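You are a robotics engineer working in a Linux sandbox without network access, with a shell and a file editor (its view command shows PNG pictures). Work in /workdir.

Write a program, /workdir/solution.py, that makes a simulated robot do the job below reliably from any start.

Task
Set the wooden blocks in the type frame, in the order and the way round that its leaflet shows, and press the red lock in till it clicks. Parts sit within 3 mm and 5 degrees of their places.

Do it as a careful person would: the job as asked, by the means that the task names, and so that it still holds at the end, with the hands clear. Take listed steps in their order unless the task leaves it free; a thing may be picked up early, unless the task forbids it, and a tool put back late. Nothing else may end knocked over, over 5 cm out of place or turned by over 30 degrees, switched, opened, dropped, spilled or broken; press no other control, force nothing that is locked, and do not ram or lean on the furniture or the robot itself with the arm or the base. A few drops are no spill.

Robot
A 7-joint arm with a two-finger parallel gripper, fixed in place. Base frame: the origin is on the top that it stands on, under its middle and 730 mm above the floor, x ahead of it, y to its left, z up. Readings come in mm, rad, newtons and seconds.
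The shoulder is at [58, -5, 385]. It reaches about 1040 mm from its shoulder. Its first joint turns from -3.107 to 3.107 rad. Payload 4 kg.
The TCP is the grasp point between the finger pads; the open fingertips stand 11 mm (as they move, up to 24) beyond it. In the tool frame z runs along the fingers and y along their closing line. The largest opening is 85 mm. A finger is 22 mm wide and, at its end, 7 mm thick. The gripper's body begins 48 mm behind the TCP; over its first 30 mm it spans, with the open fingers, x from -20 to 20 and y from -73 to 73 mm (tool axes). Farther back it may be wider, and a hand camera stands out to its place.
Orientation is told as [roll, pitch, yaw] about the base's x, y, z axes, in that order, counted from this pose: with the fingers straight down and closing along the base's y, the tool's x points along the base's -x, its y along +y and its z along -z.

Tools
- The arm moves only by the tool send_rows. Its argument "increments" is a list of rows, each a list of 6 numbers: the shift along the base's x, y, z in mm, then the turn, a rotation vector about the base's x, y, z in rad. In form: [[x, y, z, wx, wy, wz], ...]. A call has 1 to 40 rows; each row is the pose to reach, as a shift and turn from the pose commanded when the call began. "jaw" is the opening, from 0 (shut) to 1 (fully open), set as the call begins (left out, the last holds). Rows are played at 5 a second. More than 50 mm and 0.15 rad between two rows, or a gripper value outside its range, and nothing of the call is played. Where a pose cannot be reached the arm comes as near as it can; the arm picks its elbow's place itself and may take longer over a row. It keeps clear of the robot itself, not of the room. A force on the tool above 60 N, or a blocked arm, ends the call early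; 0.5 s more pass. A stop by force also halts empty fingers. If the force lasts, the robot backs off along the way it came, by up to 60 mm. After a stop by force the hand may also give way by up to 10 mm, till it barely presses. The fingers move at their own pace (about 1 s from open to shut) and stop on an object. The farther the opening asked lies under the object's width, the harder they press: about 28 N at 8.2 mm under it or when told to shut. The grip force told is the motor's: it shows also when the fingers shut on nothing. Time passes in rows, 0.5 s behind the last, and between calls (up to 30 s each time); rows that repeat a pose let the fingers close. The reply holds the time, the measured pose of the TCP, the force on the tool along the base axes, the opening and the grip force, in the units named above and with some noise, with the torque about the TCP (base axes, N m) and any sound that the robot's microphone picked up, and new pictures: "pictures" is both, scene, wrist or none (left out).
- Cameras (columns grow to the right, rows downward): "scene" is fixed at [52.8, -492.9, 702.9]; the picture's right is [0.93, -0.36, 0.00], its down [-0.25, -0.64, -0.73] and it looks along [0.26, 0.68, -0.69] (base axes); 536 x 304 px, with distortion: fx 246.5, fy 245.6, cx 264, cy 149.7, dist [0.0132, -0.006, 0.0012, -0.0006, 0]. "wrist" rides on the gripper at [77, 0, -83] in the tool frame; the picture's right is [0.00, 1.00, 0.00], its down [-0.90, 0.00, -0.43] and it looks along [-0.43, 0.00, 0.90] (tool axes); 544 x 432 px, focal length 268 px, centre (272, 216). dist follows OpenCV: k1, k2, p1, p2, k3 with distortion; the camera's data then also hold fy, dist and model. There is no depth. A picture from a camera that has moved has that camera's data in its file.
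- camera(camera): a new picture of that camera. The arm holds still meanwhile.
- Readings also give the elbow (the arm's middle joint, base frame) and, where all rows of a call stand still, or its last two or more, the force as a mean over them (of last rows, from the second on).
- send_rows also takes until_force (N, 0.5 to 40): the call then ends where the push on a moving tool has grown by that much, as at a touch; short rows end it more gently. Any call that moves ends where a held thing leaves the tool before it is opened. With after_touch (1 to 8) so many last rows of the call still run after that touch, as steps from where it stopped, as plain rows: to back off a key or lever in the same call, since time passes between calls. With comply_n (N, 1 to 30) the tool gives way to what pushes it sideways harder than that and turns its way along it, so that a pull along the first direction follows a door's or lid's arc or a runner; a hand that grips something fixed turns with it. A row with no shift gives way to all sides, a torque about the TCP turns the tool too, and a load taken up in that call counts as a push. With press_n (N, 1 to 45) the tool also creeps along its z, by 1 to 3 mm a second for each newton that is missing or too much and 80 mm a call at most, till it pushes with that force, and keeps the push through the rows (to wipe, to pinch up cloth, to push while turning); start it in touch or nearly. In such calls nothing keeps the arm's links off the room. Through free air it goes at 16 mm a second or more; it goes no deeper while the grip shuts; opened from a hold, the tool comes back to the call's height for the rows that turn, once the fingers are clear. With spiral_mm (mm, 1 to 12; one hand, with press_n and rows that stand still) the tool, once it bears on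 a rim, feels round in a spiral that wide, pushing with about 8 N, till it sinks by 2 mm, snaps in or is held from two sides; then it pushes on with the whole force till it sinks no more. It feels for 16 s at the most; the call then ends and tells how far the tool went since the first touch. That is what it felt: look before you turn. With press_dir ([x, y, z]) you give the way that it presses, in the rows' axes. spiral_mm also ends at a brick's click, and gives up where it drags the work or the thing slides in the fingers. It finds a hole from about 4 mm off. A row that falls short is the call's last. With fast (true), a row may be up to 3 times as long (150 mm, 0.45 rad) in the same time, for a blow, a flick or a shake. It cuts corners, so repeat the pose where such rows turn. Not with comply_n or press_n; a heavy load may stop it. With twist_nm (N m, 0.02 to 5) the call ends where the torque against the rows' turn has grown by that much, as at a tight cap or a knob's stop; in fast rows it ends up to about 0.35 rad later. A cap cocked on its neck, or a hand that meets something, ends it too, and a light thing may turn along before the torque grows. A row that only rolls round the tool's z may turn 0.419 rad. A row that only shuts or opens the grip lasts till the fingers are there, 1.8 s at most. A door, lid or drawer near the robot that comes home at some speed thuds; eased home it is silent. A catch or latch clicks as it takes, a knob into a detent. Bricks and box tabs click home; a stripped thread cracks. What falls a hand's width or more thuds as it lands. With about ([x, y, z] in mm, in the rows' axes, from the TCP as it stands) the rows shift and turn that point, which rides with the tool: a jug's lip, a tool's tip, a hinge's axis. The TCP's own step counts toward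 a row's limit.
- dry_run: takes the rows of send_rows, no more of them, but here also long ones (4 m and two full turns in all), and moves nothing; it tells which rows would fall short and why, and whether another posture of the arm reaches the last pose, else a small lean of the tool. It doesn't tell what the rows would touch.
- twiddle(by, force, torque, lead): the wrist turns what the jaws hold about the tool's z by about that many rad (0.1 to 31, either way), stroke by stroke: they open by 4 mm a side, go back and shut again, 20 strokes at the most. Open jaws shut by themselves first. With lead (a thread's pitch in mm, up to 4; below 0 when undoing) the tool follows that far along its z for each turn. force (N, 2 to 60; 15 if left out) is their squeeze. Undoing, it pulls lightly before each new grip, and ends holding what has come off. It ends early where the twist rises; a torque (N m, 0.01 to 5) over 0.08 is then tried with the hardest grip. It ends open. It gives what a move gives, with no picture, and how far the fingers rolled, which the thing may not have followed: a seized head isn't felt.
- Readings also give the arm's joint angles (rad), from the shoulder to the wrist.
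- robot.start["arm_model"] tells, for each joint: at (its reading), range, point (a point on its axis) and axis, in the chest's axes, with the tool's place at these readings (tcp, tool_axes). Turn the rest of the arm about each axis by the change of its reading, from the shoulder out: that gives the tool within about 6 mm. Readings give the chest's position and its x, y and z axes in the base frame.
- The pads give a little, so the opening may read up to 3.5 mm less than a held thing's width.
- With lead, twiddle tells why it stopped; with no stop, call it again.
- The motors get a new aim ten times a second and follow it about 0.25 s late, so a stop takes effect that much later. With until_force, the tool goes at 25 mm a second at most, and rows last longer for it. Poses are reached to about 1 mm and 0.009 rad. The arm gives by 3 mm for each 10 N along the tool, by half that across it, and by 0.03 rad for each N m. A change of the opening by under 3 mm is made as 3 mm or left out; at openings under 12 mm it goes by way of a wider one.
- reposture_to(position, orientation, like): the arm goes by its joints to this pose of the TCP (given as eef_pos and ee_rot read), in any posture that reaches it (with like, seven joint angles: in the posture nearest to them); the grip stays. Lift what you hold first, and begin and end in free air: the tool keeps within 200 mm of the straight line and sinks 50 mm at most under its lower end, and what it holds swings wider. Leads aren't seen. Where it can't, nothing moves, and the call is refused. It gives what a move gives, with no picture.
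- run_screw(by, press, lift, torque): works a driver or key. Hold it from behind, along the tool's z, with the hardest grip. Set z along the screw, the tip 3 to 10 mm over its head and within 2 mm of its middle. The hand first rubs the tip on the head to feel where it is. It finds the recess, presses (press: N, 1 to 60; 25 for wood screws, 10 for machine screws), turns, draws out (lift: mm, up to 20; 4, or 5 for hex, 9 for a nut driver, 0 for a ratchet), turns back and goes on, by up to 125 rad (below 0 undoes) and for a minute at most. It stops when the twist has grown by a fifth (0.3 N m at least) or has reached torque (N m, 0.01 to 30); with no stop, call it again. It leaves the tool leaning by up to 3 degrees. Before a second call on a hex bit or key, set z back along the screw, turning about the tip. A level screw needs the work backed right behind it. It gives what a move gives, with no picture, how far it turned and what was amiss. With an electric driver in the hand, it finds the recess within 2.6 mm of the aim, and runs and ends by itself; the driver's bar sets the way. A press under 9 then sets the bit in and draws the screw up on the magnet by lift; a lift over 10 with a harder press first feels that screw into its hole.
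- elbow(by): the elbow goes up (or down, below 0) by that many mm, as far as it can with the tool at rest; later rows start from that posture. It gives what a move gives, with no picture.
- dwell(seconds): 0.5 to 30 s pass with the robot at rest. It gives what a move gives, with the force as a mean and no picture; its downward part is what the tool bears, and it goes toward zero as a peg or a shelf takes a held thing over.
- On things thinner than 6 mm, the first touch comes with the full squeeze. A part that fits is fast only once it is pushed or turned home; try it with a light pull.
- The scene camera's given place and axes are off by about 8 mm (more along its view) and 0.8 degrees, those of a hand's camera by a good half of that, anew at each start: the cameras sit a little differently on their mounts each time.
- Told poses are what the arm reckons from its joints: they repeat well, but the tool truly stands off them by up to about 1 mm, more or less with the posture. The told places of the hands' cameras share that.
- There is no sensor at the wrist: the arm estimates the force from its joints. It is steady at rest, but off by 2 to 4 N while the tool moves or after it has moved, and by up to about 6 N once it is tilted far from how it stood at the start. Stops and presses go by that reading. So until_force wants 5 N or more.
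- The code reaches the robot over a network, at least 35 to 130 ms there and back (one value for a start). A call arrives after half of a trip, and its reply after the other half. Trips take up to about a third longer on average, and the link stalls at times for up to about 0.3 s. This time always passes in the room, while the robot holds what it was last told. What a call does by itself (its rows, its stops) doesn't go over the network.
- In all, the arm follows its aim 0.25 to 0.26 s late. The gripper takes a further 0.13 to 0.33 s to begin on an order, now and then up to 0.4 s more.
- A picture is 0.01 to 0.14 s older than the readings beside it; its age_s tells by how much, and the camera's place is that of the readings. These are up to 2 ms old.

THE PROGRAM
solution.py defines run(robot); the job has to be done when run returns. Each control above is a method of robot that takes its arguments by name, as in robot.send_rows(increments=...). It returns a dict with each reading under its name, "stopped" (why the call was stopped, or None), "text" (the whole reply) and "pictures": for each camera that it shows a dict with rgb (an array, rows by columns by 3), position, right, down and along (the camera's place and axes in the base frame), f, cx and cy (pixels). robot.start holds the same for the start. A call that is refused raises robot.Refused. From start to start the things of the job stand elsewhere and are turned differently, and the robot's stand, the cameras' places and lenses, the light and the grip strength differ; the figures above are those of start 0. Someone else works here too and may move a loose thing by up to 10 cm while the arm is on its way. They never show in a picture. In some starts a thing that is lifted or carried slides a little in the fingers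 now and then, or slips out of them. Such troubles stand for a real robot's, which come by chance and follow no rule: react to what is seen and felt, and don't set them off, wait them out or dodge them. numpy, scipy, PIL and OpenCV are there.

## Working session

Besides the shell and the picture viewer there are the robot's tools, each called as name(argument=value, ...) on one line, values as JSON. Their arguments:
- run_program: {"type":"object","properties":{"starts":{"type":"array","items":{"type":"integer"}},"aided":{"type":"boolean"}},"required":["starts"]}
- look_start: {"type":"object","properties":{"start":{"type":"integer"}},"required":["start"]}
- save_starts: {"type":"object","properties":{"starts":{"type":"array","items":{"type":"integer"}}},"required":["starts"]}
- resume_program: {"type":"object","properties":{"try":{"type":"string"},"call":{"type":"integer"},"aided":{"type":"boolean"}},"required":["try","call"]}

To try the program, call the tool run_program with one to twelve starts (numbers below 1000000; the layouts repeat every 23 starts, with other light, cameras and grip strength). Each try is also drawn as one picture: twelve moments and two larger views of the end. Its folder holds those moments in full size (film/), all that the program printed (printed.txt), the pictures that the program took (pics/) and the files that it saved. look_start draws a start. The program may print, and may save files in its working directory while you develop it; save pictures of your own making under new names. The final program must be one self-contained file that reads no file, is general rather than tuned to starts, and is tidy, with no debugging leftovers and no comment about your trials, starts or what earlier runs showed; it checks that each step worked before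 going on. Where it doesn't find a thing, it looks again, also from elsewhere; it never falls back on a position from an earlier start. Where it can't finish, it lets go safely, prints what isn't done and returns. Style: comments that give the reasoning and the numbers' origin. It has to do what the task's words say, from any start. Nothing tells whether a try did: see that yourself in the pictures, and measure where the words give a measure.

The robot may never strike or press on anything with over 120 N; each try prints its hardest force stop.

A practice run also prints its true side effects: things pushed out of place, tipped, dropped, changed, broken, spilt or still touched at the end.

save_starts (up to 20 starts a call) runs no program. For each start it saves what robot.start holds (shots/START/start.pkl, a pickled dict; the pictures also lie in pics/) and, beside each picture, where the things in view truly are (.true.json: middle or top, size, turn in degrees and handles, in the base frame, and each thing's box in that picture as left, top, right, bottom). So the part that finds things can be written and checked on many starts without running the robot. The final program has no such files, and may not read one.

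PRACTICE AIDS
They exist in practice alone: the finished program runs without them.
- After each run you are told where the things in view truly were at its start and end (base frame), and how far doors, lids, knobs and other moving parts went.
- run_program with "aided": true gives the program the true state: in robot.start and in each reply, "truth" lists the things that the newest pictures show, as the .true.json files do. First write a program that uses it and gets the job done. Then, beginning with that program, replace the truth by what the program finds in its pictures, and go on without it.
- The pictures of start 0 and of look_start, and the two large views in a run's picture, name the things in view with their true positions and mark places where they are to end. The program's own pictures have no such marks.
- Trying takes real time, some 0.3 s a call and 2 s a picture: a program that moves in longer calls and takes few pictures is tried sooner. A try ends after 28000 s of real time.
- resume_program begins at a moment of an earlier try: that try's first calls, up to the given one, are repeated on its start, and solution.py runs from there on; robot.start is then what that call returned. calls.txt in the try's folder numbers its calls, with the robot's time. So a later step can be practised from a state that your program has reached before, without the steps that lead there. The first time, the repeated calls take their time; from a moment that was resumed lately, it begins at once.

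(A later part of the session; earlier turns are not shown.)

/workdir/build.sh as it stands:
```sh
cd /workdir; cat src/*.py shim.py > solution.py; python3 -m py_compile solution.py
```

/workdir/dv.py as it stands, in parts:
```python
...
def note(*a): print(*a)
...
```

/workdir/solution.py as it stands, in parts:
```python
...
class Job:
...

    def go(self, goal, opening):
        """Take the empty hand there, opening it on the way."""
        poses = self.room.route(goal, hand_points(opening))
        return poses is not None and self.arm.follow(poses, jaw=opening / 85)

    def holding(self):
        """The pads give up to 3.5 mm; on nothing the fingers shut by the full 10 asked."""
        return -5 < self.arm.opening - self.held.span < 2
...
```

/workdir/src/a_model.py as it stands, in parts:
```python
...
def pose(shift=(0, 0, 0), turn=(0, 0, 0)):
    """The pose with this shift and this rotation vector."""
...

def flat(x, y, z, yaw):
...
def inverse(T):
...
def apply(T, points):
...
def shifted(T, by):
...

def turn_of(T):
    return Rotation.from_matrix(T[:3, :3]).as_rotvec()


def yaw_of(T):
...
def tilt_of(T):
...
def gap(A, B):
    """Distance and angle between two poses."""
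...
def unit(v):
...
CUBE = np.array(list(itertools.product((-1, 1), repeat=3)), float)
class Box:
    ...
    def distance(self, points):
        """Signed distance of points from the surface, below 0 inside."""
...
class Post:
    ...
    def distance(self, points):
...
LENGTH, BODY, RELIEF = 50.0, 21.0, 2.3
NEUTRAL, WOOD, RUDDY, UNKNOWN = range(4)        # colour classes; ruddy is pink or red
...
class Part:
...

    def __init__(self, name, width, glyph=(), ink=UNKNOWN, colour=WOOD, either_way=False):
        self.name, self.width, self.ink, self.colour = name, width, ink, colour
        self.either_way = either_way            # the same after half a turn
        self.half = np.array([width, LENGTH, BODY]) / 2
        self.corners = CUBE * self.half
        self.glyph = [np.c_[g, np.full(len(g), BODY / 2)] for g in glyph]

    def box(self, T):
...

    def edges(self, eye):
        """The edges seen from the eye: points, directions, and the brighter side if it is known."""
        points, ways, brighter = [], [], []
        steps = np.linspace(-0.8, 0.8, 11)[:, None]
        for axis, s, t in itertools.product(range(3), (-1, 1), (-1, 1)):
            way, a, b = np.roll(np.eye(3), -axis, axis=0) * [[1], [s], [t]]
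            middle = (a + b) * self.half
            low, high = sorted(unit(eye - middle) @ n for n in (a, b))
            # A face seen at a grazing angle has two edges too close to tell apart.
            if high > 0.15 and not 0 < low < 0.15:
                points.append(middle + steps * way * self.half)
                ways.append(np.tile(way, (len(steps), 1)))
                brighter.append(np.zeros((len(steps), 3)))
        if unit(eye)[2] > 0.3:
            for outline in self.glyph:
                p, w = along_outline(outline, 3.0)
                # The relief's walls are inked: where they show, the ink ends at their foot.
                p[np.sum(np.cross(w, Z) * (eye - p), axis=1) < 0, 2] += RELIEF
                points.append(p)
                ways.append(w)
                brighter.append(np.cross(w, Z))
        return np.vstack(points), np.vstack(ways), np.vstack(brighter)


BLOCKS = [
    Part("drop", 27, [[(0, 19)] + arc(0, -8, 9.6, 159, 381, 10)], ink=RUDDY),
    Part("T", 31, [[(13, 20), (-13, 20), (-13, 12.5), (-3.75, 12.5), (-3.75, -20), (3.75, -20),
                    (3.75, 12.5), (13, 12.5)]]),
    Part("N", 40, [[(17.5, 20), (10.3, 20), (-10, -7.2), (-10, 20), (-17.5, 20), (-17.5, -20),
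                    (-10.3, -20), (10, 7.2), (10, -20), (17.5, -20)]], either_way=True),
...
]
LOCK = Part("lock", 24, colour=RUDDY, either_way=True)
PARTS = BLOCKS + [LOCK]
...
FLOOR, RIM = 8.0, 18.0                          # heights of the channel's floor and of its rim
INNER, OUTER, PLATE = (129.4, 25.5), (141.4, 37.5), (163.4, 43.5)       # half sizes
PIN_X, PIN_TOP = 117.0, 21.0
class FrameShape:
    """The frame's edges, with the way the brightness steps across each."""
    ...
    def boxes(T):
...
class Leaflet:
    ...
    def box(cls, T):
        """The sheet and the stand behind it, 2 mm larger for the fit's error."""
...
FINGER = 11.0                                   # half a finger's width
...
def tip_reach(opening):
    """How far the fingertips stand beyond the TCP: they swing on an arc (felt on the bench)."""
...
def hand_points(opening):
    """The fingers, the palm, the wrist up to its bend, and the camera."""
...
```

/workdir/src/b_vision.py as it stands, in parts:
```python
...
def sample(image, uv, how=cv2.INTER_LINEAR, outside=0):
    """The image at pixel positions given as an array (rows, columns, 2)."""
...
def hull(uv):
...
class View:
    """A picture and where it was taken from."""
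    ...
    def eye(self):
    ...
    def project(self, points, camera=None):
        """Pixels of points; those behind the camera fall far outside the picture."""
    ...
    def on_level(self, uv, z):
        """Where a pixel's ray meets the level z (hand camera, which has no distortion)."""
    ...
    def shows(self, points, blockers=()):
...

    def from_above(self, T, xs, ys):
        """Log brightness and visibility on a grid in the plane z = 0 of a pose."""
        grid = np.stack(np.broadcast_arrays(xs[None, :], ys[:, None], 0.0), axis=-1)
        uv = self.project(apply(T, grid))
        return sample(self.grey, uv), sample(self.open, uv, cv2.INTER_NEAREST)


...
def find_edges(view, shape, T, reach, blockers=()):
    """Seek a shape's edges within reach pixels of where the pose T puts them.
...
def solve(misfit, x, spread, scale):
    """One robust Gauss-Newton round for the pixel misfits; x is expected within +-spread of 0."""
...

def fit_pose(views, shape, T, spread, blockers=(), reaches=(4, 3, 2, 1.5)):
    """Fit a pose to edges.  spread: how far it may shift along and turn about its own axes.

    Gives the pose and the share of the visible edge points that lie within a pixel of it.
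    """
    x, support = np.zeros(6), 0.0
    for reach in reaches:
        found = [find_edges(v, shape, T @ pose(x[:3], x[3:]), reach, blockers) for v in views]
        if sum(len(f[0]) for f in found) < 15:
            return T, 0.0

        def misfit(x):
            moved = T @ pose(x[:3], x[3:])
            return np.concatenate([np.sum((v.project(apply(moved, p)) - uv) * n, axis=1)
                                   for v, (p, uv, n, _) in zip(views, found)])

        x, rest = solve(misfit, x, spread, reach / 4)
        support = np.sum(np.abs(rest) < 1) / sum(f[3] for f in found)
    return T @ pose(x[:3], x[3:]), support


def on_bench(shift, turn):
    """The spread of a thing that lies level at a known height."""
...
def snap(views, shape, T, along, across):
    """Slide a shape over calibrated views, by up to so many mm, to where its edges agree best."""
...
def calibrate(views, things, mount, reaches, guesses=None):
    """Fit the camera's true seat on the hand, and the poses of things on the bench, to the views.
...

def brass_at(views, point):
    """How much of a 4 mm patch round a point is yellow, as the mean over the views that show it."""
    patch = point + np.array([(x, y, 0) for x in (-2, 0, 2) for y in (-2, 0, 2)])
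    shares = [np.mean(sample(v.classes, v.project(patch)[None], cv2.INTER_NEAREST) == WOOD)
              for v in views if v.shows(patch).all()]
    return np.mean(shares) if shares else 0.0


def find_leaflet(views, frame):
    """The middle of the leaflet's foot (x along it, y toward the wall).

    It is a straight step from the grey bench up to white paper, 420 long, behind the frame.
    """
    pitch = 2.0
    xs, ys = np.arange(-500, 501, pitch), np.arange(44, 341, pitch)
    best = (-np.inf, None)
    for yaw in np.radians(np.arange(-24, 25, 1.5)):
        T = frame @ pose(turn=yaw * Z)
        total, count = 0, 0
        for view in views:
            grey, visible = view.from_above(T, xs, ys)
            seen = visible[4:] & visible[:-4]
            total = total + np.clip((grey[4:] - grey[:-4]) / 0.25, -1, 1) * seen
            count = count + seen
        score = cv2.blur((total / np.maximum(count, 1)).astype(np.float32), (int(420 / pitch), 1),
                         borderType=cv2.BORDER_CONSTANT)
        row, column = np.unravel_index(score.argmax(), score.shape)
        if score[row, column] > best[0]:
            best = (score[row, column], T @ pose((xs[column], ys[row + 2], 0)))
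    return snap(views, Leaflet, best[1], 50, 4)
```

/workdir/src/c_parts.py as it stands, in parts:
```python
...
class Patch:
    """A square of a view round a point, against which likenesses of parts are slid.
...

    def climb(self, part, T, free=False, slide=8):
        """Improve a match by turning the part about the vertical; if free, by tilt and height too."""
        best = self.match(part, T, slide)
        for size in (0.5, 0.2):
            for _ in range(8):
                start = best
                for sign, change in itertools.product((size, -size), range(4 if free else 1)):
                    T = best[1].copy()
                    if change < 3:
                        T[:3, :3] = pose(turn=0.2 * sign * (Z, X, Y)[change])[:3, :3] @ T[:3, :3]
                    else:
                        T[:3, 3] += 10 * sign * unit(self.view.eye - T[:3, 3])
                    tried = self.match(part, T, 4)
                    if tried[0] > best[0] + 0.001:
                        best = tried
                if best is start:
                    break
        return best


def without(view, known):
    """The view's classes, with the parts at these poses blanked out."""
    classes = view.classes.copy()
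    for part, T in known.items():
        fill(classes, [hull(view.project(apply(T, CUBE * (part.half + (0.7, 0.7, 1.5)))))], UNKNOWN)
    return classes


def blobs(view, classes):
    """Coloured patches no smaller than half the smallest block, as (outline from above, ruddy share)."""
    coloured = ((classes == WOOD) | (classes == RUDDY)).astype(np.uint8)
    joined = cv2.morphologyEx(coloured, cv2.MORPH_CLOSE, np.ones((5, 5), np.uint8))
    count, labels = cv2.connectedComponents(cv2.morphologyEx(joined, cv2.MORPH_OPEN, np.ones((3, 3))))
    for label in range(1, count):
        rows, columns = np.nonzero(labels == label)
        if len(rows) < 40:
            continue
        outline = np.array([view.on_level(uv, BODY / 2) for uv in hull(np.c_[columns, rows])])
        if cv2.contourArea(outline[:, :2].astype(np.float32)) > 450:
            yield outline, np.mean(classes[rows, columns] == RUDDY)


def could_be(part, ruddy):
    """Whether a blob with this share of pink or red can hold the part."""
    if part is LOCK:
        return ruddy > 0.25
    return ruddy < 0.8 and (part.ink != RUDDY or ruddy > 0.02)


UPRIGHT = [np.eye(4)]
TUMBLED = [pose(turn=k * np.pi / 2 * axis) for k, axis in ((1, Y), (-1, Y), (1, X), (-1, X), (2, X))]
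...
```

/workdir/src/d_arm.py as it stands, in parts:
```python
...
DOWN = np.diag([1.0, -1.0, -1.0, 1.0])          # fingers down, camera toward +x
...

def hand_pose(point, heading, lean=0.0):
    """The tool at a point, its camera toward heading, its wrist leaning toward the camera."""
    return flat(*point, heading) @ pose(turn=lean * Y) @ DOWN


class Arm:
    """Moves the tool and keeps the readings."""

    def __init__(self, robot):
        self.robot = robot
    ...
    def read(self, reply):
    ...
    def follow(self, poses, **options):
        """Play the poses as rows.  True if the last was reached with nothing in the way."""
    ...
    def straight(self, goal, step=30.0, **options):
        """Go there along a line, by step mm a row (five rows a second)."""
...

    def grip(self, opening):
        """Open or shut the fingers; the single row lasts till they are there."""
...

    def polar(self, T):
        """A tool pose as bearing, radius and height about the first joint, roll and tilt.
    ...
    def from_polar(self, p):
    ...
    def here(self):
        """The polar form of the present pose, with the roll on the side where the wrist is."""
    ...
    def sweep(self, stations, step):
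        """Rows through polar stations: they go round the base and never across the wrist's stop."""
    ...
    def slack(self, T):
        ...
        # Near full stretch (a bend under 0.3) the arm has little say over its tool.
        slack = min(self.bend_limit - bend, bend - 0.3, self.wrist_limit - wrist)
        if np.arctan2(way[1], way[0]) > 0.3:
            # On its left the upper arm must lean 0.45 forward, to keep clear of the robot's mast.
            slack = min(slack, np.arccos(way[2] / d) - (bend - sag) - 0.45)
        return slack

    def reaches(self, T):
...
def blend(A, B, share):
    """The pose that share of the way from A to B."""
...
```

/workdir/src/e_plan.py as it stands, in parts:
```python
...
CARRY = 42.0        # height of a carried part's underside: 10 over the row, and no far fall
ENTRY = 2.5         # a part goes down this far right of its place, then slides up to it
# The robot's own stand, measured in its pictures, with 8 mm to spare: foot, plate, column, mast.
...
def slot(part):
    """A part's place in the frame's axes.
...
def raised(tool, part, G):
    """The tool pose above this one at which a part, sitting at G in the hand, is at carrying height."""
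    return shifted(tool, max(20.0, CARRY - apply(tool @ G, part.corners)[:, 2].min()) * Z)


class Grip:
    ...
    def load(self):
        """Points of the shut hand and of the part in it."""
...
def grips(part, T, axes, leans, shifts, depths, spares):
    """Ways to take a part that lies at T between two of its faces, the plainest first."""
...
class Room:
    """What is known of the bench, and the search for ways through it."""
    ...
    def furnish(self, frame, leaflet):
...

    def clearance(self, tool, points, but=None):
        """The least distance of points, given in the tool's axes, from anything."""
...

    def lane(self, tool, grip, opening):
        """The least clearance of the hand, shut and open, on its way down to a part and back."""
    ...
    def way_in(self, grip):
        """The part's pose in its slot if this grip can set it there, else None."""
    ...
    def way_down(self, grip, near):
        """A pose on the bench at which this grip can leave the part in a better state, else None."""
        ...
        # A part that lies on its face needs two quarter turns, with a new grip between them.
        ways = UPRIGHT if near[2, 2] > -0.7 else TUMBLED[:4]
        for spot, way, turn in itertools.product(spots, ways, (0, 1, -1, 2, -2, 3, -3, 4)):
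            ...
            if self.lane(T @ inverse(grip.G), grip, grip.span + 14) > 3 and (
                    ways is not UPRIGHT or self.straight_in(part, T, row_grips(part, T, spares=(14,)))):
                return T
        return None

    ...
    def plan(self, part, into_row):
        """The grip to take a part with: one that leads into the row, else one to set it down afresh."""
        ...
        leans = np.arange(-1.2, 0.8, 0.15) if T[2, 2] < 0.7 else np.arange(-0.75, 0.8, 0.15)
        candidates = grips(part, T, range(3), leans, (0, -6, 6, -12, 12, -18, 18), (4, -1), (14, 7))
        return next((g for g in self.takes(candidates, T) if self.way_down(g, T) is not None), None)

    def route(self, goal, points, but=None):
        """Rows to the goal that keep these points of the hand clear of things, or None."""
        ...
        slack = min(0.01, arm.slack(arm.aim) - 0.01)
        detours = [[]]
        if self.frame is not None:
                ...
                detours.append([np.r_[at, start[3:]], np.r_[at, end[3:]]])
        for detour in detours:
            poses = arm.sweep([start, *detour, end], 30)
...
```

```bash
cd /workdir; export OMP_NUM_THREADS=1 OPENBLAS_NUM_THREADS=1; cp -r src src_v1; grep -h "heard" runs/01*/notes.txt | cut -c1-260 | head -5; python3 - <<'E'
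import re
def sub(f,a,b,n=1):
    s=open(f).read(); assert s.count(a)>=1,(f,a); open(f,'w').write(s.replace(a,b) if n==0 else s.replace(a,b,n))
f='src/a_model.py'
sub(f,'''    def __init__(self, name, width, glyph=(), ink=UNKNOWN, colour=WOOD, either_way=False):
        self.name, self.width, self.ink, self.colour = name, width, ink, colour
        self.either_way = either_way            # the same after half a turn
''','''    def __init__(self, name, width, glyph=(), ink=UNKNOWN, colour=WOOD, either_way=False, bevel=0.1):
        self.name, self.width, self.ink, self.colour = name, width, ink, colour
        self.either_way = either_way            # the same after half a turn
        self.bevel = bevel                      # its rounded edges show this far inside its size
''')
sub(f,"middle = (a + b) * self.half\n","middle = (a + b) * (self.half - self.bevel)\n")
sub(f,'colour=RUDDY, either_way=True)','colour=RUDDY, either_way=True, bevel=0.3)')
sub(f,'''    def edges(self, eye):
        """The edges seen''','''    def lowest(self, T):
        """The height of its lowest point at a pose."""
        return apply(T, np.vstack([self.corners, *(g + RELIEF * Z for g in self.glyph)]))[:, 2].min()

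    def edges(self, eye):
        """The edges seen''')
f='src/b_vision.py'
sub(f,'''def fit_pose(views, shape, T, spread, blockers=(), reaches=(4, 3, 2, 1.5)):
    """Fit a pose to edges.  spread: how far it may shift along and turn about its own axes.
''','''def fit_pose(views, shape, T, spread, blockers=(), reaches=(4, 3, 2, 1.5), axes=np.eye(4)):
    """Fit a pose to edges.  spread: how far it may shift along and turn about those axes.
''')
sub(f,'''    x, support = np.zeros(6), 0.0
    for reach in reaches:
        found = [find_edges(v, shape, T @ pose(x[:3], x[3:]), reach, blockers) for v in views]
        if sum(len(f[0]) for f in found) < 15:
            return T, 0.0

        def misfit(x):
            moved = T @ pose(x[:3], x[3:])
            return np.concatenate([np.sum((v.project(apply(moved, p)) - uv) * n, axis=1)
                                   for v, (p, uv, n, _) in zip(views, found)])

        x, rest = solve(misfit, x, spread, reach / 4)
        support = np.sum(np.abs(rest) < 1) / sum(f[3] for f in found)
    return T @ pose(x[:3], x[3:]), support
''','''    def moved(x):
        return shifted(turned(T, axes[:3, :3] @ x[3:]), axes[:3, :3] @ x[:3])

    def misfit(x):
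        return np.concatenate([np.sum((v.project(apply(moved(x), p)) - uv) * n, axis=1)
                               for v, (p, uv, n, _) in zip(views, found)])

    x = np.zeros(6)
    for reach in reaches:
        found = [find_edges(v, shape, moved(x), reach, blockers) for v in views]
        if sum(len(f[0]) for f in found) < 15:
            return T, 0.0
        x, rest = solve(misfit, x, spread, reach / 4)
    return moved(x), np.sum(np.abs(rest) < 1) / sum(f[3] for f in found)
''')
sub('src/a_model.py','''def turn_of(T):''','''def turned(T, by):
    """The pose turned about its own origin by a rotation vector in base axes."""
    out = pose(turn=by) @ T
    out[:3, 3] = T[:3, 3]
    return out


def turn_of(T):''')
f='src/c_parts.py'
s=open(f).read()
a=s.index('    def climb(self'); b=s.index('def without(')
s=s[:a].rstrip()+'''


def climb(match, part, T, slide, axes=(Z,)):
    """Improve a match by turning the part about these axes, in steps of 0.1 and then 0.04 rad."""
    best = match(part, T, slide)
    for step in (0.1, 0.04):
        for _ in range(10):
            start = best
            for sign, axis in itertools.product((1, -1), axes):
                tried = match(part, turned(best[1], sign * step * axis), 4)
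                if tried[0] > best[0] + 0.001:
                    best = tried
            if best is start:
                break
    return best


'''+s[b:]
a=s.index('def blobs('); b=s.index('def could_be(')
s=s[:a]+'''def blobs(view, classes):
    """Coloured patches of a part's size or a few parts', as (middle, radius, ruddy share)."""
    coloured = ((classes == WOOD) | (classes == RUDDY)).astype(np.uint8)
    joined = cv2.morphologyEx(coloured, cv2.MORPH_CLOSE, np.ones((5, 5), np.uint8))
    count, labels = cv2.connectedComponents(cv2.morphologyEx(joined, cv2.MORPH_OPEN, np.ones((3, 3))))
    for label in range(1, count):
        rows, columns = np.nonzero(labels == label)
        if len(rows) < 40:
            continue
        outline = np.array([view.on_level(uv, BODY / 2) for uv in hull(np.c_[columns, rows])])
        middle = (outline.min(axis=0) + outline.max(axis=0)) / 2
        radius = np.linalg.norm(outline - middle, axis=1).max()
        # The smallest face, the end of the I, has 400 square mm.
        if (cv2.contourArea(np.float32(outline[:, :2])) > 380 and radius < 110
                and view.shows(outline).any()):
            yield middle, radius, np.mean(classes[rows, columns] == RUDDY)


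'''+s[b:]
a=s.index('UPRIGHT = ')
s=s[:a]+'''UPRIGHT = np.eye(4)
ON_EDGE = [pose(turn=sign * np.pi / 2 * axis) for axis in (Y, X) for sign in (1, -1)]
FACE_DOWN = pose(turn=np.pi * X)
MATCHED = 0.6       # right matches score 0.7 to 0.9; another letter of like width scores below them
ANYHOW = (5, 5, 5, 0.2, 0.2, 0.2)       # the spread of a part that may lie raised and tilted


def resting(part, xy, yaw, way=UPRIGHT):
    """The pose of a part that lies on the bench, turned over by way."""
    return flat(*xy, -part.lowest(way), yaw) @ way


def levelled(part, T):
    """The pose flat on the bench or the channel's floor that T is close to, else None."""
    axis = np.abs(T[2, :3]).argmax()
    lean = np.cross(T[:3, axis] * np.sign(T[2, axis]), Z)
    level = turned(T, unit(lean) * np.arcsin(np.linalg.norm(lean)))
    drop = min(part.lowest(level), part.lowest(level) - FLOOR, key=abs)
    return shifted(level, -drop * Z) if np.linalg.norm(lean) < 0.07 and drop < 2.5 else None


def sightings(view, parts, known, plausible):
    """Every good match of these parts, upright, to the view's blobs, as (score, pose, part)."""
    classes, found = without(view, known), []
    for middle, radius, ruddy in blobs(view, classes):
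        if not plausible(middle):
            continue
        patch = Patch(view, classes, middle, radius + 55)
        for part in (p for p in parts if could_be(p, ruddy)):
            tried = [patch.match(part, resting(part, middle[:2], yaw), max(10, radius - 20))
                     for yaw in np.arange(0, np.pi * (2 - part.either_way), np.pi / 10)]
            for score, T in sorted(tried, key=lambda t: -t[0])[:2]:
                if score > MATCHED - 0.1:
                    found.append((*climb(patch.match, part, T, 8), part))
    return found


def in_sight(view, part, T, known):
    """Whether most of a part's upper side shows in the view."""
    corners = apply(T, part.corners)
    top = corners[np.argsort(corners[:, 2])[4:]]
    points = np.vstack([k * top + (1 - k) * top.mean(axis=0) for k in (0.2, 0.5, 0.7, 0.9)])
    others = [p.box(U) for p, U in known.items() if p is not part]
    return view.shows(points + RELIEF * Z, others).mean() > 0.75


def rematch(view, part, T, slide, known):
    """Score and pose of a part near where it is believed to be; None if the view doesn't show it."""
    if not in_sight(view, part, T, known):
        return None
    classes = without(view, {p: U for p, U in known.items() if p is not part})
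    return climb(Patch(view, classes, T[:3, 3], slide + 55).match, part, T, slide)


def seek(views, parts, known, plausible):
    """Poses of those of the parts that the views show upright on the bench."""
    found = [s for view in views if parts for s in sightings(view, parts, known, plausible)]
    rated = []
    for _, T, part in sorted(found, key=lambda s: -s[0]):
        if not any(p is part and gap(T, U)[0] < 20 and gap(T, U)[1] < 0.3 for _, U, p in rated):
            scores = [m[0] for m in (rematch(v, part, T, 16, known) for v in views) if m]
            # The added middling score makes a match count for more the more views bear it out.
            rated.append((np.mean(scores + [MATCHED]), T, part))
    poses = {}
    for score, T, part in sorted(rated, key=lambda s: -s[0]):
        if score > MATCHED + 0.01 and part not in poses and all(
                gap(T, U)[0] > 18 for U in poses.values()):
            poses[part] = T
    return poses


def seek_fallen(views, part, point, known, blockers):
    """The merit and pose of a part that lies anyhow near a point, in views from several sides."""
    patches = [Patch(view, without(view, known), point, 100) for view in views]

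    def match(part, T, slide):
        """Match in each view, and put the part where the lines of sight meet."""
        scores, A, b = [], 1e-3 * np.eye(3), np.zeros(3)
        for patch in patches:
            score, U = patch.match(part, T, slide)
            sight = unit(U[:3, 3] - patch.view.eye)
            across = score * (np.eye(3) - np.outer(sight, sight))
            scores, A, b = scores + [score], A + across, b + across @ (U[:3, 3] - T[:3, 3])
        return np.mean(scores), shifted(T, np.linalg.solve(A, b))

    rated = []
    for way in (UPRIGHT, *ON_EDGE, FACE_DOWN):
        tried = [match(part, resting(part, point[:2], yaw, way), 35)
                 for yaw in np.arange(0, np.pi * (2 - part.either_way), np.pi / 10)]
        for _, T in sorted(tried, key=lambda t: -t[0])[:3]:
            T, support = fit_pose(views, part, climb(match, part, T, 10, (Z, X, Y))[1], ANYHOW, blockers)
            rated.append((support * match(part, T, 2)[0], T))
    return max(rated, key=lambda r: r[0])
'''
open(f,'w').write(s)
f='src/d_arm.py'
s=open(f).read()
a=s.index('def hand_pose'); b=s.index('class Arm')
s=s[:a]+s[b:]
open(f,'w').write(s)
sub(f,'''        slack = min(self.bend_limit - bend, bend - 0.3, self.wrist_limit - wrist)
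        if np.arctan2(way[1], way[0]) > 0.3:
            # On its left the upper arm must lean 0.45 forward, to keep clear of the robot's mast.
            slack = min(slack, np.arccos(way[2] / d) - (bend - sag) - 0.45)
        return slack
''','''        slack = min(self.bend_limit - bend, bend - 0.3, self.wrist_limit - wrist)
        # The robot's mast stands behind its left shoulder: the farther the arm turns that way,
        # the more the upper arm has to lean forward to keep the elbow off the mast's head.
        lean = np.arccos(way[2] / d) - (bend - sag)
        return min(slack, lean - np.clip(0.5 * np.arctan2(way[1], way[0]) - 0.08, 0, 0.45))
''')
f='src/e_plan.py'
sub(f,'ENTRY = 2.5 ','ENTRY = 6.0 ')
sub(f,"CARRY - apply(tool @ G, part.corners)[:, 2].min())","CARRY - part.lowest(tool @ G))")
sub(f,'''ways = UPRIGHT if near[2, 2] > -0.7 else TUMBLED[:4]''','''ways = [UPRIGHT] if near[2, 2] > -0.7 else ON_EDGE''')
sub(f,"ways is not UPRIGHT or","way is not UPRIGHT or")
sub(f,"grips(part, T, range(3), leans","grips(part, T, (0, 1), leans")
s=open(f).read()
a=s.index('        detours = [[]]'); b=s.index('        for detour in detours')
s=s[:a]+'''        # If the direct way is barred, go by a point at which the wrist does its turning.
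        low, high = sorted((start[0], end[0]))
        top = max(start[2], end[2])
        hubs = np.array(list(itertools.product(np.arange(low - 0.4, high + 0.41, 0.2),
                                               range(250, 651, 80), {top, top + 50, max(top, 310)})))
        points_at = np.array([arm.from_polar(np.r_[hub, 0, 0, 0])[:3, 3] for hub in hubs])
        length = sum(np.linalg.norm(points_at - T[:3, 3], axis=1) for T in (arm.aim, goal))
        detours = [[]] + [[np.r_[hub, start[3:]], np.r_[hub, end[3:]]]
                          for hub in hubs[np.argsort(length + 2 * hubs[:, 2])]]
'''+s[b:]
open(f,'w').write(s)
E
cat > src/f_job.py <<'E'


# ---------------------------------------------------------------- looking

HIGH, LOW = 290.0, 170.0        # heights to look from; at the first the fingers clear the leaflet
# The stretch of bench on which the parts can lie, in the frame's axes.
CELLS = np.array([(x, y, BODY) for x in range(-380, 381, 40) for y in range(-220, 261, 40)], float)


class Stuck(Exception):
    """The job can't go on."""


class Scout:
    """Takes the hand camera about and keeps the room's record of where things are."""

    def __init__(self, robot, arm, room):
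        self.robot, self.arm, self.room, self.parts = robot, arm, room, room.parts
        self.first_view, self.first_tool = arm.view(robot.start), arm.tool

    def look(self):
        view = self.arm.look()
        view.screens = self.room.screens
        return view

    def look_at(self, frame, points, weights, rolls, heights, across=(-200, -100, 0, 100, 200)):
        """Take a picture from where the most of these points show, near ones counting most."""
        arm, rated = self.arm, []
        sight = copy.copy(self.first_view)
        sight.screens = self.room.screens
        for x, y, z, roll in itertools.product(range(-320, 321, 80), across, heights, rolls):
            tool = arm.from_polar([*arm.polar(frame @ pose((x, y, z)))[:3], roll, 0, 0])
            if arm.reaches(tool) and self.room.clearance(tool, hand_points(85)) > 15:
                sight.pose = tool @ inverse(self.first_tool) @ self.first_view.pose
                # A point counts in full up to 1.3 times the camera's height away.
                near = 1.3 * sight.eye[2] / np.linalg.norm(points - sight.eye, axis=1)
                worth = weights * np.minimum(1, near ** 3) * sight.shows(points)
                rated.append((worth.sum() / np.sqrt(z), tool))
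        for _, tool in sorted(rated, key=lambda r: -r[0]):
            if self.room.go(tool, 85):
                return self.look()
        raise Stuck("there is no free place to look from")

    def survey(self):
        """Find the frame, the leaflet and the parts, and calibrate the camera on them."""
        arm = self.arm
        pictures = [View(self.robot.start["pictures"]["scene"]), self.first_view]
        start = arm.here()
        # Out to where the arm is clear of its mast at the looking height.
        arm.follow(arm.sweep([start, np.r_[start[0], max(start[1], 470), HIGH, start[3:]]], 30))
        for _ in range(3):
            guess = max(map(spot_frame, pictures), key=lambda s: s[0])[1]
            # The guess may be half a turn out, so both sides count alike.
            cells, views = apply(guess, CELLS - 20 * Y), []
            weights = np.exp(-np.sum(((CELLS - 20 * Y) / (400, 220, np.inf)) ** 2, axis=1))
            for roll in np.copysign(1, arm.here()[3]) * np.array([1.7, 0, -1.7]):
                views.append(self.look_at(guess, cells, weights, [roll], [HIGH], range(-100, 101, 50)))
                weights[views[-1].shows(cells)] *= 0.6
            if self.take_stock(views, guess):
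                break
            pictures = views + [View(self.robot.camera(camera="scene")["pictures"]["scene"])]
        else:
            raise Stuck("the type frame was not found")
        # Two nearer views from opposite sides pin down the camera's height and the frame.
        frame = self.room.frame
        points = np.array([apply(frame, (x, 0, RIM)) for x in (-150, -75, 0, 75, 150)]
                          + [T[:3, 3] for T in self.parts.values()])
        weights = np.r_[np.full(5, 3.0), np.ones(len(self.parts))]
        for roll in np.copysign(1, arm.here()[3]) * np.array([1.7, -1.7]):
            views.append(self.look_at(frame, points, weights, [roll], [LOW]))
        self.fit_all(views, frame, (2, 1.5, 1.5))

    def take_stock(self, views, guess):
        """Make out the bench in the first views.  False if the frame isn't where it was guessed."""
        def plausible(point):
            return np.all(np.abs(apply(inverse(guess), point)[:2]) < (385, 280))

        parts = seek(views, PARTS, {}, plausible)
        # Till the camera is calibrated the views disagree by some 15 mm, so each is matched
        # alone.  The blocks serve for that, as their edges are far stronger than the frame's.
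        alone = {}
        for view, (part, T) in itertools.product(views, parts.items()):
            match = rematch(view, part, T, 16, {})
            if match and match[0] > MATCHED:
                alone[view, part] = fit_pose([view], part, match[1], (3, 3, 3, 0.01, 0.01, 0.1),
                                             reaches=(2, 2))[0]
        if len(alone) < 6:
            return False
        self.arm.mount, parts, _ = calibrate(views, parts, self.arm.mount, (2, 2), alone)
        frame, support = fit_pose(views, FrameShape, snap(views, FrameShape, guess, 30, 30),
                                  on_bench(3, 0.02), reaches=(2, 1.5))
        right, left = (brass_at(views, apply(frame, (x, 0, PIN_TOP - 2))) for x in (PIN_X, -PIN_X))
        note('stock', len(parts), len(alone), support, right, left)
        if support < 0.6 or abs(right - left) < 0.15:
            return False
        frame = frame @ pose(turn=np.pi * (left > right) * Z)
        self.room.furnish(frame, find_leaflet(views, frame))
        # What was taken for a part may have been one of the leaflet's drawings.
        for view in views:
            view.screens = self.room.screens
        for part, T in parts.items():
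            scores = [m[0] for m in (rematch(v, part, T, 4, parts) for v in views) if m]
            if scores and np.mean(scores) > MATCHED:
                self.parts[part] = T
        self.parts.update(seek(views, self.missing(), self.parts, self.plausible))
        self.fit_all(views, frame, (2, 1.5))
        return True

    def fit_all(self, views, frame, reaches):
        self.arm.mount, poses, support = calibrate(views, {**self.parts, FrameShape: frame},
                                                   self.arm.mount, reaches)
        self.room.furnish(poses.pop(FrameShape), self.room.leaflet)
        self.parts.update(poses)
        note('fit_all', support, self.arm.mount[:3, 3], turn_of(self.arm.mount) * 1e3, self.room.frame[:2, 3], np.degrees(yaw_of(self.room.frame)), [p.name for p in self.missing()])

    def plausible(self, point):
        """Whether a point lies on this job's stretch of the bench, short of the things beside it."""
        x, y, _ = apply(inverse(self.room.frame), point)
        return -250 < y < 330 and abs(x) < (395 if abs(y) < 140 else 460)

    def missing(self):
        return [part for part in PARTS if part not in self.parts]

    def blockers(self, part):
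        """What may hide a part's edges: the frame's rim and the other parts."""
        return FrameShape.boxes(self.room.frame)[:4] + [
            p.box(T) for p, T in self.parts.items() if p is not part]

    def fit(self, view, part, T):
        """A part's pose by its edges, and the share of them that fit.

        One picture tells height poorly, so a part that seems to lie flat is taken to lie flat.
        """
        if levelled(part, T) is None:
            T, support = fit_pose([view], part, T, (3, 3, 1, 0.03, 0.03, 0.1), self.blockers(part))
        if levelled(part, T) is not None:
            T, support = fit_pose([view], part, levelled(part, T), on_bench(3, 0.1), self.blockers(part))
        note('fit', part.name, '%.2f' % support, T[:3, 3], np.degrees(yaw_of(T)), np.degrees(tilt_of(T)), apply(inverse(self.room.frame @ slot(part)), T[:3, 3]) if self.room.at_slot(part, T) else '')
        return T, support

    def update(self, view):
        """Bring the record up to date with a picture taken with the hand empty."""
        room = self.room
        for part, T in list(self.parts.items()):
            if np.linalg.norm(T[:3, 3] - view.eye) > 300 or not in_sight(view, part, T, self.parts):
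                continue
            # In the row a part has no silhouette of its own, and its edges alone vouch for it.
            score, T = (1, T) if room.in_row(part) else rematch(view, part, T, 8, self.parts)
            T, support = self.fit(view, part, T)
            if support < 0.55 or score < MATCHED and support < 0.8:
                note('   FORGET', part.name, score, support)
                del self.parts[part]
            else:
                room.enter(part, T)
        for part, T in seek([view], self.missing(), self.parts, self.plausible).items():
            T, support = self.fit(view, part, T)
            if support > 0.75:
                note('   FOUND', part.name)
                room.enter(part, T)
        for part in self.missing():
            place = room.frame @ slot(part)
            if in_sight(view, part, place, self.parts) and view.share(
                    apply(place, (0, 22, BODY / 2)), part.colour) > 0.5:
                T, support = self.fit(view, part, place)
                if support > 0.75:
                    note('   FOUND in row', part.name)
                    room.enter(part, T)

    def recognise(self, view, part):
        """Make sure from near which part lies upright where this one is believed, and which way round."""
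        T = self.parts.pop(part)
        rated = [(rematch(view, p, T @ pose(turn=k * np.pi * Z), 8, self.parts), p) for p in PARTS
                 for k in range(2 - p.either_way) if not self.room.in_row(p)]
        rated = sorted((r for r in rated if r[0]), key=lambda r: -r[0][0])
        note('recognise', [(p.name, round(m[0], 2)) for m, p in rated[:3]])
        if rated and (rated[0][1] is not part or gap(rated[0][0][1], T)[1] > 1):
            (_, T), part = rated[0]
            note('   MISTAKEN', part.name)
            T = self.fit(view, part, T)[0]
        self.parts[part] = T

    def examine(self, point):
        """Look from three sides at a patch that no known part explains: one may have fallen there."""
        around = point + CUBE * (35, 35, 10)
        views = [self.look_at(self.room.frame, around, 1, [roll], [LOW], range(-240, 241, 60))
                 for roll in np.copysign(1, self.arm.here()[3]) * np.array([2.0, 0, -2.0])]
        for view in views:
            self.update(view)
        views = [view for view in views if view.shows(around).mean() > 0.6]
        if len(views) > 1 and self.missing():
            (merit, T), part = max(((seek_fallen(views, p, point, self.parts, self.blockers(p)), p)
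                                    for p in self.missing()), key=lambda r: r[0][0])
            note('EXAMINE', point, len(views), part.name, merit, T[:3, 3], T[2, :3], part.lowest(T))
            if merit > 0.35:
                self.room.enter(part, T if levelled(part, T) is None else levelled(part, T))

    def search(self, part, near):
        """Look over the bench, first round a point, till the part is found or one that may cover it."""
        room, examined = self.room, []
        cells = apply(room.frame, CELLS)
        weights = 1 + 20 * np.exp(-(np.linalg.norm(cells - near, axis=1) / 130) ** 2)
        weights *= np.min([thing.distance(cells) for thing in room.fixed], axis=0) > 0
        for _ in range(8):
            view = self.look_at(room.frame, cells, weights, (-2, -1, 0, 1, 2), (LOW, HIGH))
            self.update(view)
            strays = [b[0] for b in blobs(view, without(view, self.parts)) if self.plausible(b[0])]
            for point in sorted(strays, key=lambda p: np.linalg.norm(p - near)):
                if part not in self.parts and sum(np.linalg.norm(point - p) < 30 for p in examined) < 2:
                    examined.append(point)
                    self.examine(point)
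            if part in self.parts or room.in_the_way(part):
                return
            weights[view.shows(cells)] *= 0.05
        raise Stuck(f"the {part.name} was not found")


# ---------------------------------------------------------------- the job

class Job:
    def __init__(self, robot):
        self.arm = Arm(robot)
        self.room = Room(self.arm)
        self.scout = Scout(robot, self.arm, self.room)
        self.parts = self.room.parts
        self.last_seen = {}                     # where to begin a search for each part
        self.held = None                        # the grip, while a part is in the hand
        self.locked = False

    def holding(self):
        """Whether the part is still in the fingers; if it isn't, note where it was lost."""
        # The pads give up to 3.5 mm; on nothing the fingers shut by the full 10 asked.
        if self.held and not -5 < self.arm.opening - self.held.span < 2:
            note('LOST', self.held.part.name)
            self.last_seen[self.held.part] = (self.arm.tool @ self.held.G)[:3, 3] * (1, 1, 0)
            self.let_go(8)
        return self.held is not None

    def let_go(self, spare):
        """Open the fingers and lift them off."""
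        arm, grip = self.arm, self.held
        self.held = None
        arm.grip(grip.span + spare)
        arm.straight(raised(arm.aim, grip.part, grip.G))

    def take(self, grip):
        """Pick a part up.  False if it wasn't where it was believed to be, or didn't come."""
        arm, room, part = self.arm, self.room, grip.part
        believed = self.parts[part]
        note('TAKE', part.name, 'axis', grip.axis, 'cost %.1f' % grip.cost, grip.opening, grip.G[:3, 3])
        if not room.go(raised(believed @ inverse(grip.G), part, grip.G), grip.opening):
            return False
        view = self.scout.look()
        self.scout.update(view)
        if part in self.parts and tilt_of(self.parts[part]) < 0.01 and not room.on_frame(part):
            self.scout.recognise(view, part)
        if part not in self.parts or np.any(np.greater(gap(self.parts[part], believed), (6, 0.1))):
            return False
        tool = self.parts[part] @ inverse(grip.G)
        if room.lane(tool, grip, grip.opening) < 0.5:
            return False
        top = raised(tool, part, grip.G)
        arm.straight(blend(top, tool, 0.4))
        if not arm.feel(tool, 3, 8):
            arm.straight(top)
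            return False
        self.held = grip
        arm.grip(grip.span - 10)
        # The fingers have centred the part between them.
        grip.G = shifted(grip.G, (apply(inverse(arm.tool), self.parts.pop(part)[:3, 3])
                                  - grip.G[:3, 3]) * (1, 0, 1))
        if self.holding():
            arm.straight(raised(arm.aim, part, grip.G), step=12)
        return self.holding()

    def carry(self, place):
        """Bring the held part over a pose.  False if it is lost or the way is barred."""
        grip = self.held
        poses = self.room.route(raised(place @ inverse(grip.G), grip.part, grip.G), grip.load())
        arrived = poses is not None and self.arm.follow(poses)
        return self.holding() and arrived

    def check_grip(self, view):
        """Measure how the held part sits in the fingers.  False if the picture doesn't tell.

        One picture tells height and pitch to a millimetre and two degrees only, less well than
        the bench did at the pick.  So they are changed only if the edges then fit clearly better.
        """
        grip, tool = self.held, self.arm.tool
        best = (tool @ grip.G, -1)
        for slides, spread in (([0], (2, 2, 0.05, 1e-3, 1e-3, 1e-3)),
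                               (range(0, 19, 3), (2, 2, 2, 1e-3, 1e-3, 1e-3)),
                               (range(0, 19, 3), (4, 4, 3, 0.2, 0.2, 0.03))):
            if best[1] < 0.8:
                fits = [fit_pose([view], grip.part, shifted(tool @ grip.G, -s * Z), spread) for s in slides]
                best = max(best, *fits, key=lambda f: f[1] + 0.15 * (f is best))
        note('in hand %.2f' % best[1], (best[0] - tool @ grip.G)[:3, 3], turn_of(best[0] @ inverse(tool @ grip.G)) * 1e3)
        if best[1] > 0.55:
            grip.G = inverse(tool) @ best[0]
        return best[1] > 0.55

    def set_down(self):
        """Leave the held part on the bench, where it is better to take."""
        arm, grip = self.arm, self.held
        place = self.room.way_down(grip, arm.tool @ grip.G)
        if place is None:
            raise Stuck(f"there is no place to set the {grip.part.name} down")
        note('SET DOWN', grip.part.name, place[:3, 3], place[2, :3])
        if self.carry(place):
            self.check_grip(self.scout.look())
            arm.feel(shifted(place @ inverse(grip.G), -3 * Z), 2.5, 6)
            if self.holding():
                self.parts[grip.part] = place
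                self.let_go(14)

    def set_in(self, place):
        """Lower the held part into the channel and slide it to its place, if it will go."""
        arm, room, grip = self.arm, self.room, self.held
        part, turn = grip.part, inverse(room.frame @ slot(grip.part)) @ place
        if not self.carry(room.frame @ pose(ENTRY * X) @ slot(part) @ turn):
            return
        view = self.scout.look()
        if not self.check_grip(view) or room.way_in(grip) is None:
            return
        # The frame is fitted in the same picture as the part, so the errors of arm and camera cancel.
        blockers = [p.box(T) for p, T in self.parts.items()] + [part.box(arm.tool @ grip.G)]
        frame, support = fit_pose([view], FrameShape, room.frame, (0.3, 1, 0.01, 1e-4, 1e-4, 0.005),
                                  blockers, (3, 2, 1.5), room.frame)
        note('frame %.2f' % support, (inverse(room.frame) @ frame)[:3, 3], turn_of(inverse(room.frame) @ frame) * 1e3)
        frame = frame if support > 0.5 else room.frame

        def at(along, across, up):
            """The tool pose that holds the part so far from its slot."""
            return frame @ pose((along, across, up)) @ slot(part) @ turn @ inverse(grip.G)

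        def where():
            return apply(inverse(frame @ slot(part)), (arm.tool @ grip.G)[:3, 3])

        # Whatever stops the part lower than this lies under the rim, so it has entered.
        entered = RIM - FLOOR - 2.5
        above = (PIN_TOP if part is LOCK else RIM) - FLOOR + 3
        arm.feel(at(ENTRY, 0, above), 4, 8)
        if part is LOCK and self.holding() and where()[2] < above + 1.5:
            # The lock nudges the row out of its way, and then seeks the pin with its hole.
            arm.feel(at(-0.8, 0, above), 1.5, 8)
            arm.straight(at(-0.2, 0, above))
            arm.feel(at(-0.2, 0, 0), 1.5, 6)
            note('down', where())
            if self.holding() and where()[2] > entered:
                arm.spiral(3, 9)
                note('spiral', where(), arm.reply['text'][:300])
        elif part is not LOCK:
            # The channel is 1 mm wider than the blocks, so steps of 0.7 can't miss it.
            for across in (0, 0.7, -0.7, 1.4, -1.4):
                if self.holding() and entered < where()[2] < above + 1.5:
                    arm.follow([at(ENTRY, across, above)])
                    arm.feel(at(ENTRY, across, -2), 1.5, 6)
                    note('down', across, where())
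            if self.holding() and where()[2] < entered:
                arm.feel(at(0, where()[1], where()[2] + 0.7), 1.5, 8)
                note('slid', where())
        if self.holding() and where()[2] < entered:
            self.parts[part] = room.frame @ slot(part)
            self.let_go(8)
            if part is LOCK:
                self.press_lock()
            self.scout.update(self.scout.look())
        elif self.holding():
            arm.straight(raised(arm.aim, part, grip.G), step=12)

    def press_lock(self):
        """Press the lock home with the shut fingertips."""
        arm = self.arm
        arm.grip(0)
        tips = apply(arm.aim, [(x, 0, tip_reach(0)) for x in np.linspace(-FINGER, FINGER, 9)])
        tip = tips[tips[:, 2] < tips[:, 2].min() + 1].mean(axis=0)
        # 1.5 mm toward the frame's end, so that the fingers can't bear on the last block.
        home = shifted(arm.aim, apply(self.room.frame @ slot(LOCK), (1.5, 0, BODY / 2)) - tip)
        # It clicks at about 17 N, under which the arm gives by 5 mm.
        for force in (30, 40):
            arm.straight(shifted(home, 12 * Z), step=12)
            arm.feel(shifted(home, -14 * Z), 1, force)
            note('pressed', arm.tool[2, 3] - home[2, 3], arm.reply.get('heard'))
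            self.locked = "snap" in arm.reply["text"] or arm.tool[2, 3] < home[2, 3] + 0.8
            if self.locked:
                break
        arm.straight(shifted(home, 30 * Z), step=12)
        arm.grip(LENGTH + 14)

    def advance(self, due):
        """Do the next thing that brings the part that is due nearer to its place."""
        room = self.room
        part = room.in_the_way(due) if due in self.parts or not room.in_row(room.in_the_way(due)) else None
        part = part or due
        if part not in self.parts:
            return self.scout.search(part, self.last_seen.get(part, room.frame[:3, 3]))
        grip = room.plan(part, part is due)
        # A part that is hemmed in is freed by moving a neighbour.
        for other in room.neighbours(part):
            grip = grip or room.plan(other, False)
        if grip is None:
            raise Stuck(f"the fingers can't get at the {part.name}")
        if not self.take(grip):
            return
        for _ in range(2):
            place = room.way_in(grip) if self.held and grip.part is due else None
            if place is not None:
                self.set_in(place)
        for _ in range(3):
            if self.holding():
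                self.set_down()
        if self.holding():
            raise Stuck(f"there is no free way for the {grip.part.name}")

    def work(self):
        self.scout.survey()
        for _ in range(50):
            self.last_seen.update({part: T[:3, 3] for part, T in self.parts.items()})
            due = next((p for p in BLOCKS if not self.room.in_row(p)), LOCK)
            self.advance(due)
            if self.locked:
                return
        raise Stuck("too many attempts failed")

    def withdraw(self):
        """Set down what is still held, by feel, and lift the hand clear."""
        arm = self.arm
        if self.holding():
            arm.feel(shifted(arm.aim, -(self.held.part.lowest(arm.aim @ self.held.G) + 3) * Z), 2.5, 6)
            self.let_go(8)
        if arm.aim[2, 3] < 100:
            self.room.go(shifted(arm.aim, 50 * Z), 85)


def run(robot):
    job = Job(robot)
    try:
        job.work()
    except (Stuck, robot.Refused) as why:
        loose = [part.name for part in BLOCKS if not job.room.in_row(part)]
        print(f"Not done: {why}.  The lock is not pressed in; blocks not set: {', '.join(loose) or 'none'}.")
    job.withdraw()
E
python3 - <<'E'
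def sub(f,a,b):
    s=open(f).read(); assert s.count(a)==1,(f,a); open(f,'w').write(s.replace(a,b))
f='/workdir/src/d_arm.py'
sub(f,'''    def grip(self, opening):''','''    def feel(self, goal, step, force):
        """Go there in short steps, but stop at a touch of that force.  True if nothing was met."""
        self.aim = blend(self.aim, self.tool, 0.5)
        return self.straight(goal, step, until_force=force)

    def spiral(self, radius, force):
        """Bear down and feel round for a hole."""
        self.follow([self.aim] * 5, press_n=force, press_dir=[0, 0, -1], spiral_mm=radius)
        self.aim = self.tool.copy()

    def grip(self, opening):''')
f='/workdir/src/e_plan.py'
sub(f,'''    def clearance(self, tool''','''    def at_slot(self, part, T):
        """Whether a pose is the part's place, by the task's 3 mm and 5 degrees.

        Along the row 4 mm will do, as each part pushes the one before it home.
        """
        off = inverse(self.frame @ slot(part)) @ T
        return np.all(np.abs(off[:3, 3]) < (4, 3, 3)) and any(
            gap(off, pose(turn=k * np.pi * Z))[1] < np.radians(5) for k in range(1 + part.either_way))

    def in_row(self, part):
        return part in self.parts and self.at_slot(part, self.parts[part])

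    def on_frame(self, part):
        return np.all(np.abs(apply(inverse(self.frame), self.parts[part][:3, 3])[:2]) < np.add(OUTER, 5))

    def enter(self, part, T):
        """Record a part's pose.  In the row, the channel tells it better than a picture."""
        self.parts[part] = self.frame @ slot(part) if self.at_slot(part, T) else T

    def in_the_way(self, due):
        """A later part that has to leave the frame before this one can go in, else None."""
        later = [p for p in PARTS[PARTS.index(due) + 1:] if p in self.parts and self.on_frame(p)]
        # While the part is merely out of sight, those that stand in their places stay.
        return max((p for p in later if due in self.parts or not self.in_row(p)), default=None,
                   key=lambda p: (round(self.parts[p][2, 3]), PARTS.index(p)))

    def neighbours(self, part):
        """The loose parts within the hand's width of a part, the nearest first."""
        apart = {p: gap(T, self.parts[part])[0] for p, T in self.parts.items()}
        return sorted((p for p in apart if 0 < apart[p] < 90 and not self.in_row(p)), key=apart.get)

    def clearance(self, tool''')
s=open(f).read()
open(f,'w').write(s.rstrip()+'''

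    def go(self, goal, opening):
        """Take the empty hand there, opening it on the way.  True if it arrives."""
        poses = self.route(goal, hand_points(opening))
        return poses is not None and self.arm.follow(poses, jaw=opening / 85)
''')
sub('/workdir/src/f_job.py','''        part = room.in_the_way(due) if due in self.parts or not room.in_row(room.in_the_way(due)) else None
        part = part or due
''','''        part = room.in_the_way(due) or due
''')
f='/workdir/src/b_vision.py'
sub(f,'''    def from_above(self''','''    def share(self, point, colour):
        """How much of a level 4 mm patch round a point has this colour."""
        patch = point + np.array([(x, y, 0) for x in (-2, 0, 2) for y in (-2, 0, 2)])
        return np.mean(sample(self.classes, self.project(patch)[None], cv2.INTER_NEAREST) == colour)

    def from_above(self''')
s=open(f).read(); a=s.index('def brass_at'); b=s.index('def find_leaflet')
open(f,'w').write(s[:a]+'''def brass_at(views, point):
    """How yellow a point is, as the mean over the views that show it."""
    return np.mean([v.share(point, WOOD) for v in views if v.shows(point + 2 * CUBE).all()] or [0])


'''+s[b:])
E
sh build.sh; python3 t7.py 0 3 7 2>&1 | cut -c1-400
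```

```text
   #133 t=231 11 {'until_force': 30} [223.0, 314.9, 40.7] F [2.1, -4.2, 15.8] w 50.0 ['heard: snap']
   #157 t=264 14 {'until_force': 30} [454.2, 221.4, 40.7] F [-0.1, 2.3, 17.2] w 50.0 ['heard: snap']
   #157 t=300 10 {'until_force': 30} [489.7, 186.1, 41.5] F [-5.0, -1.7, 17.2] w 49.9 ['heard: snap']
0 2s  | drop ax1 l0.24 c5.1 cl11.7   | T ax1 l0.24 c5.1 cl11.7   | N ax1 l0.12 c2.7 cl11.7   | I* ax1 l0.45 c9.3 cl6.9  
3 1s 
7 3s  | T ax1 l0.00 c1.6 cl11.7 via(z75) via(z75) | I ax1 l0.24 c6.3 cl11.7   | P* ax0 l0.60 c10.8 cl6.6   | leaf* ax0 l0.00 c-1.2 cl6.7  
```

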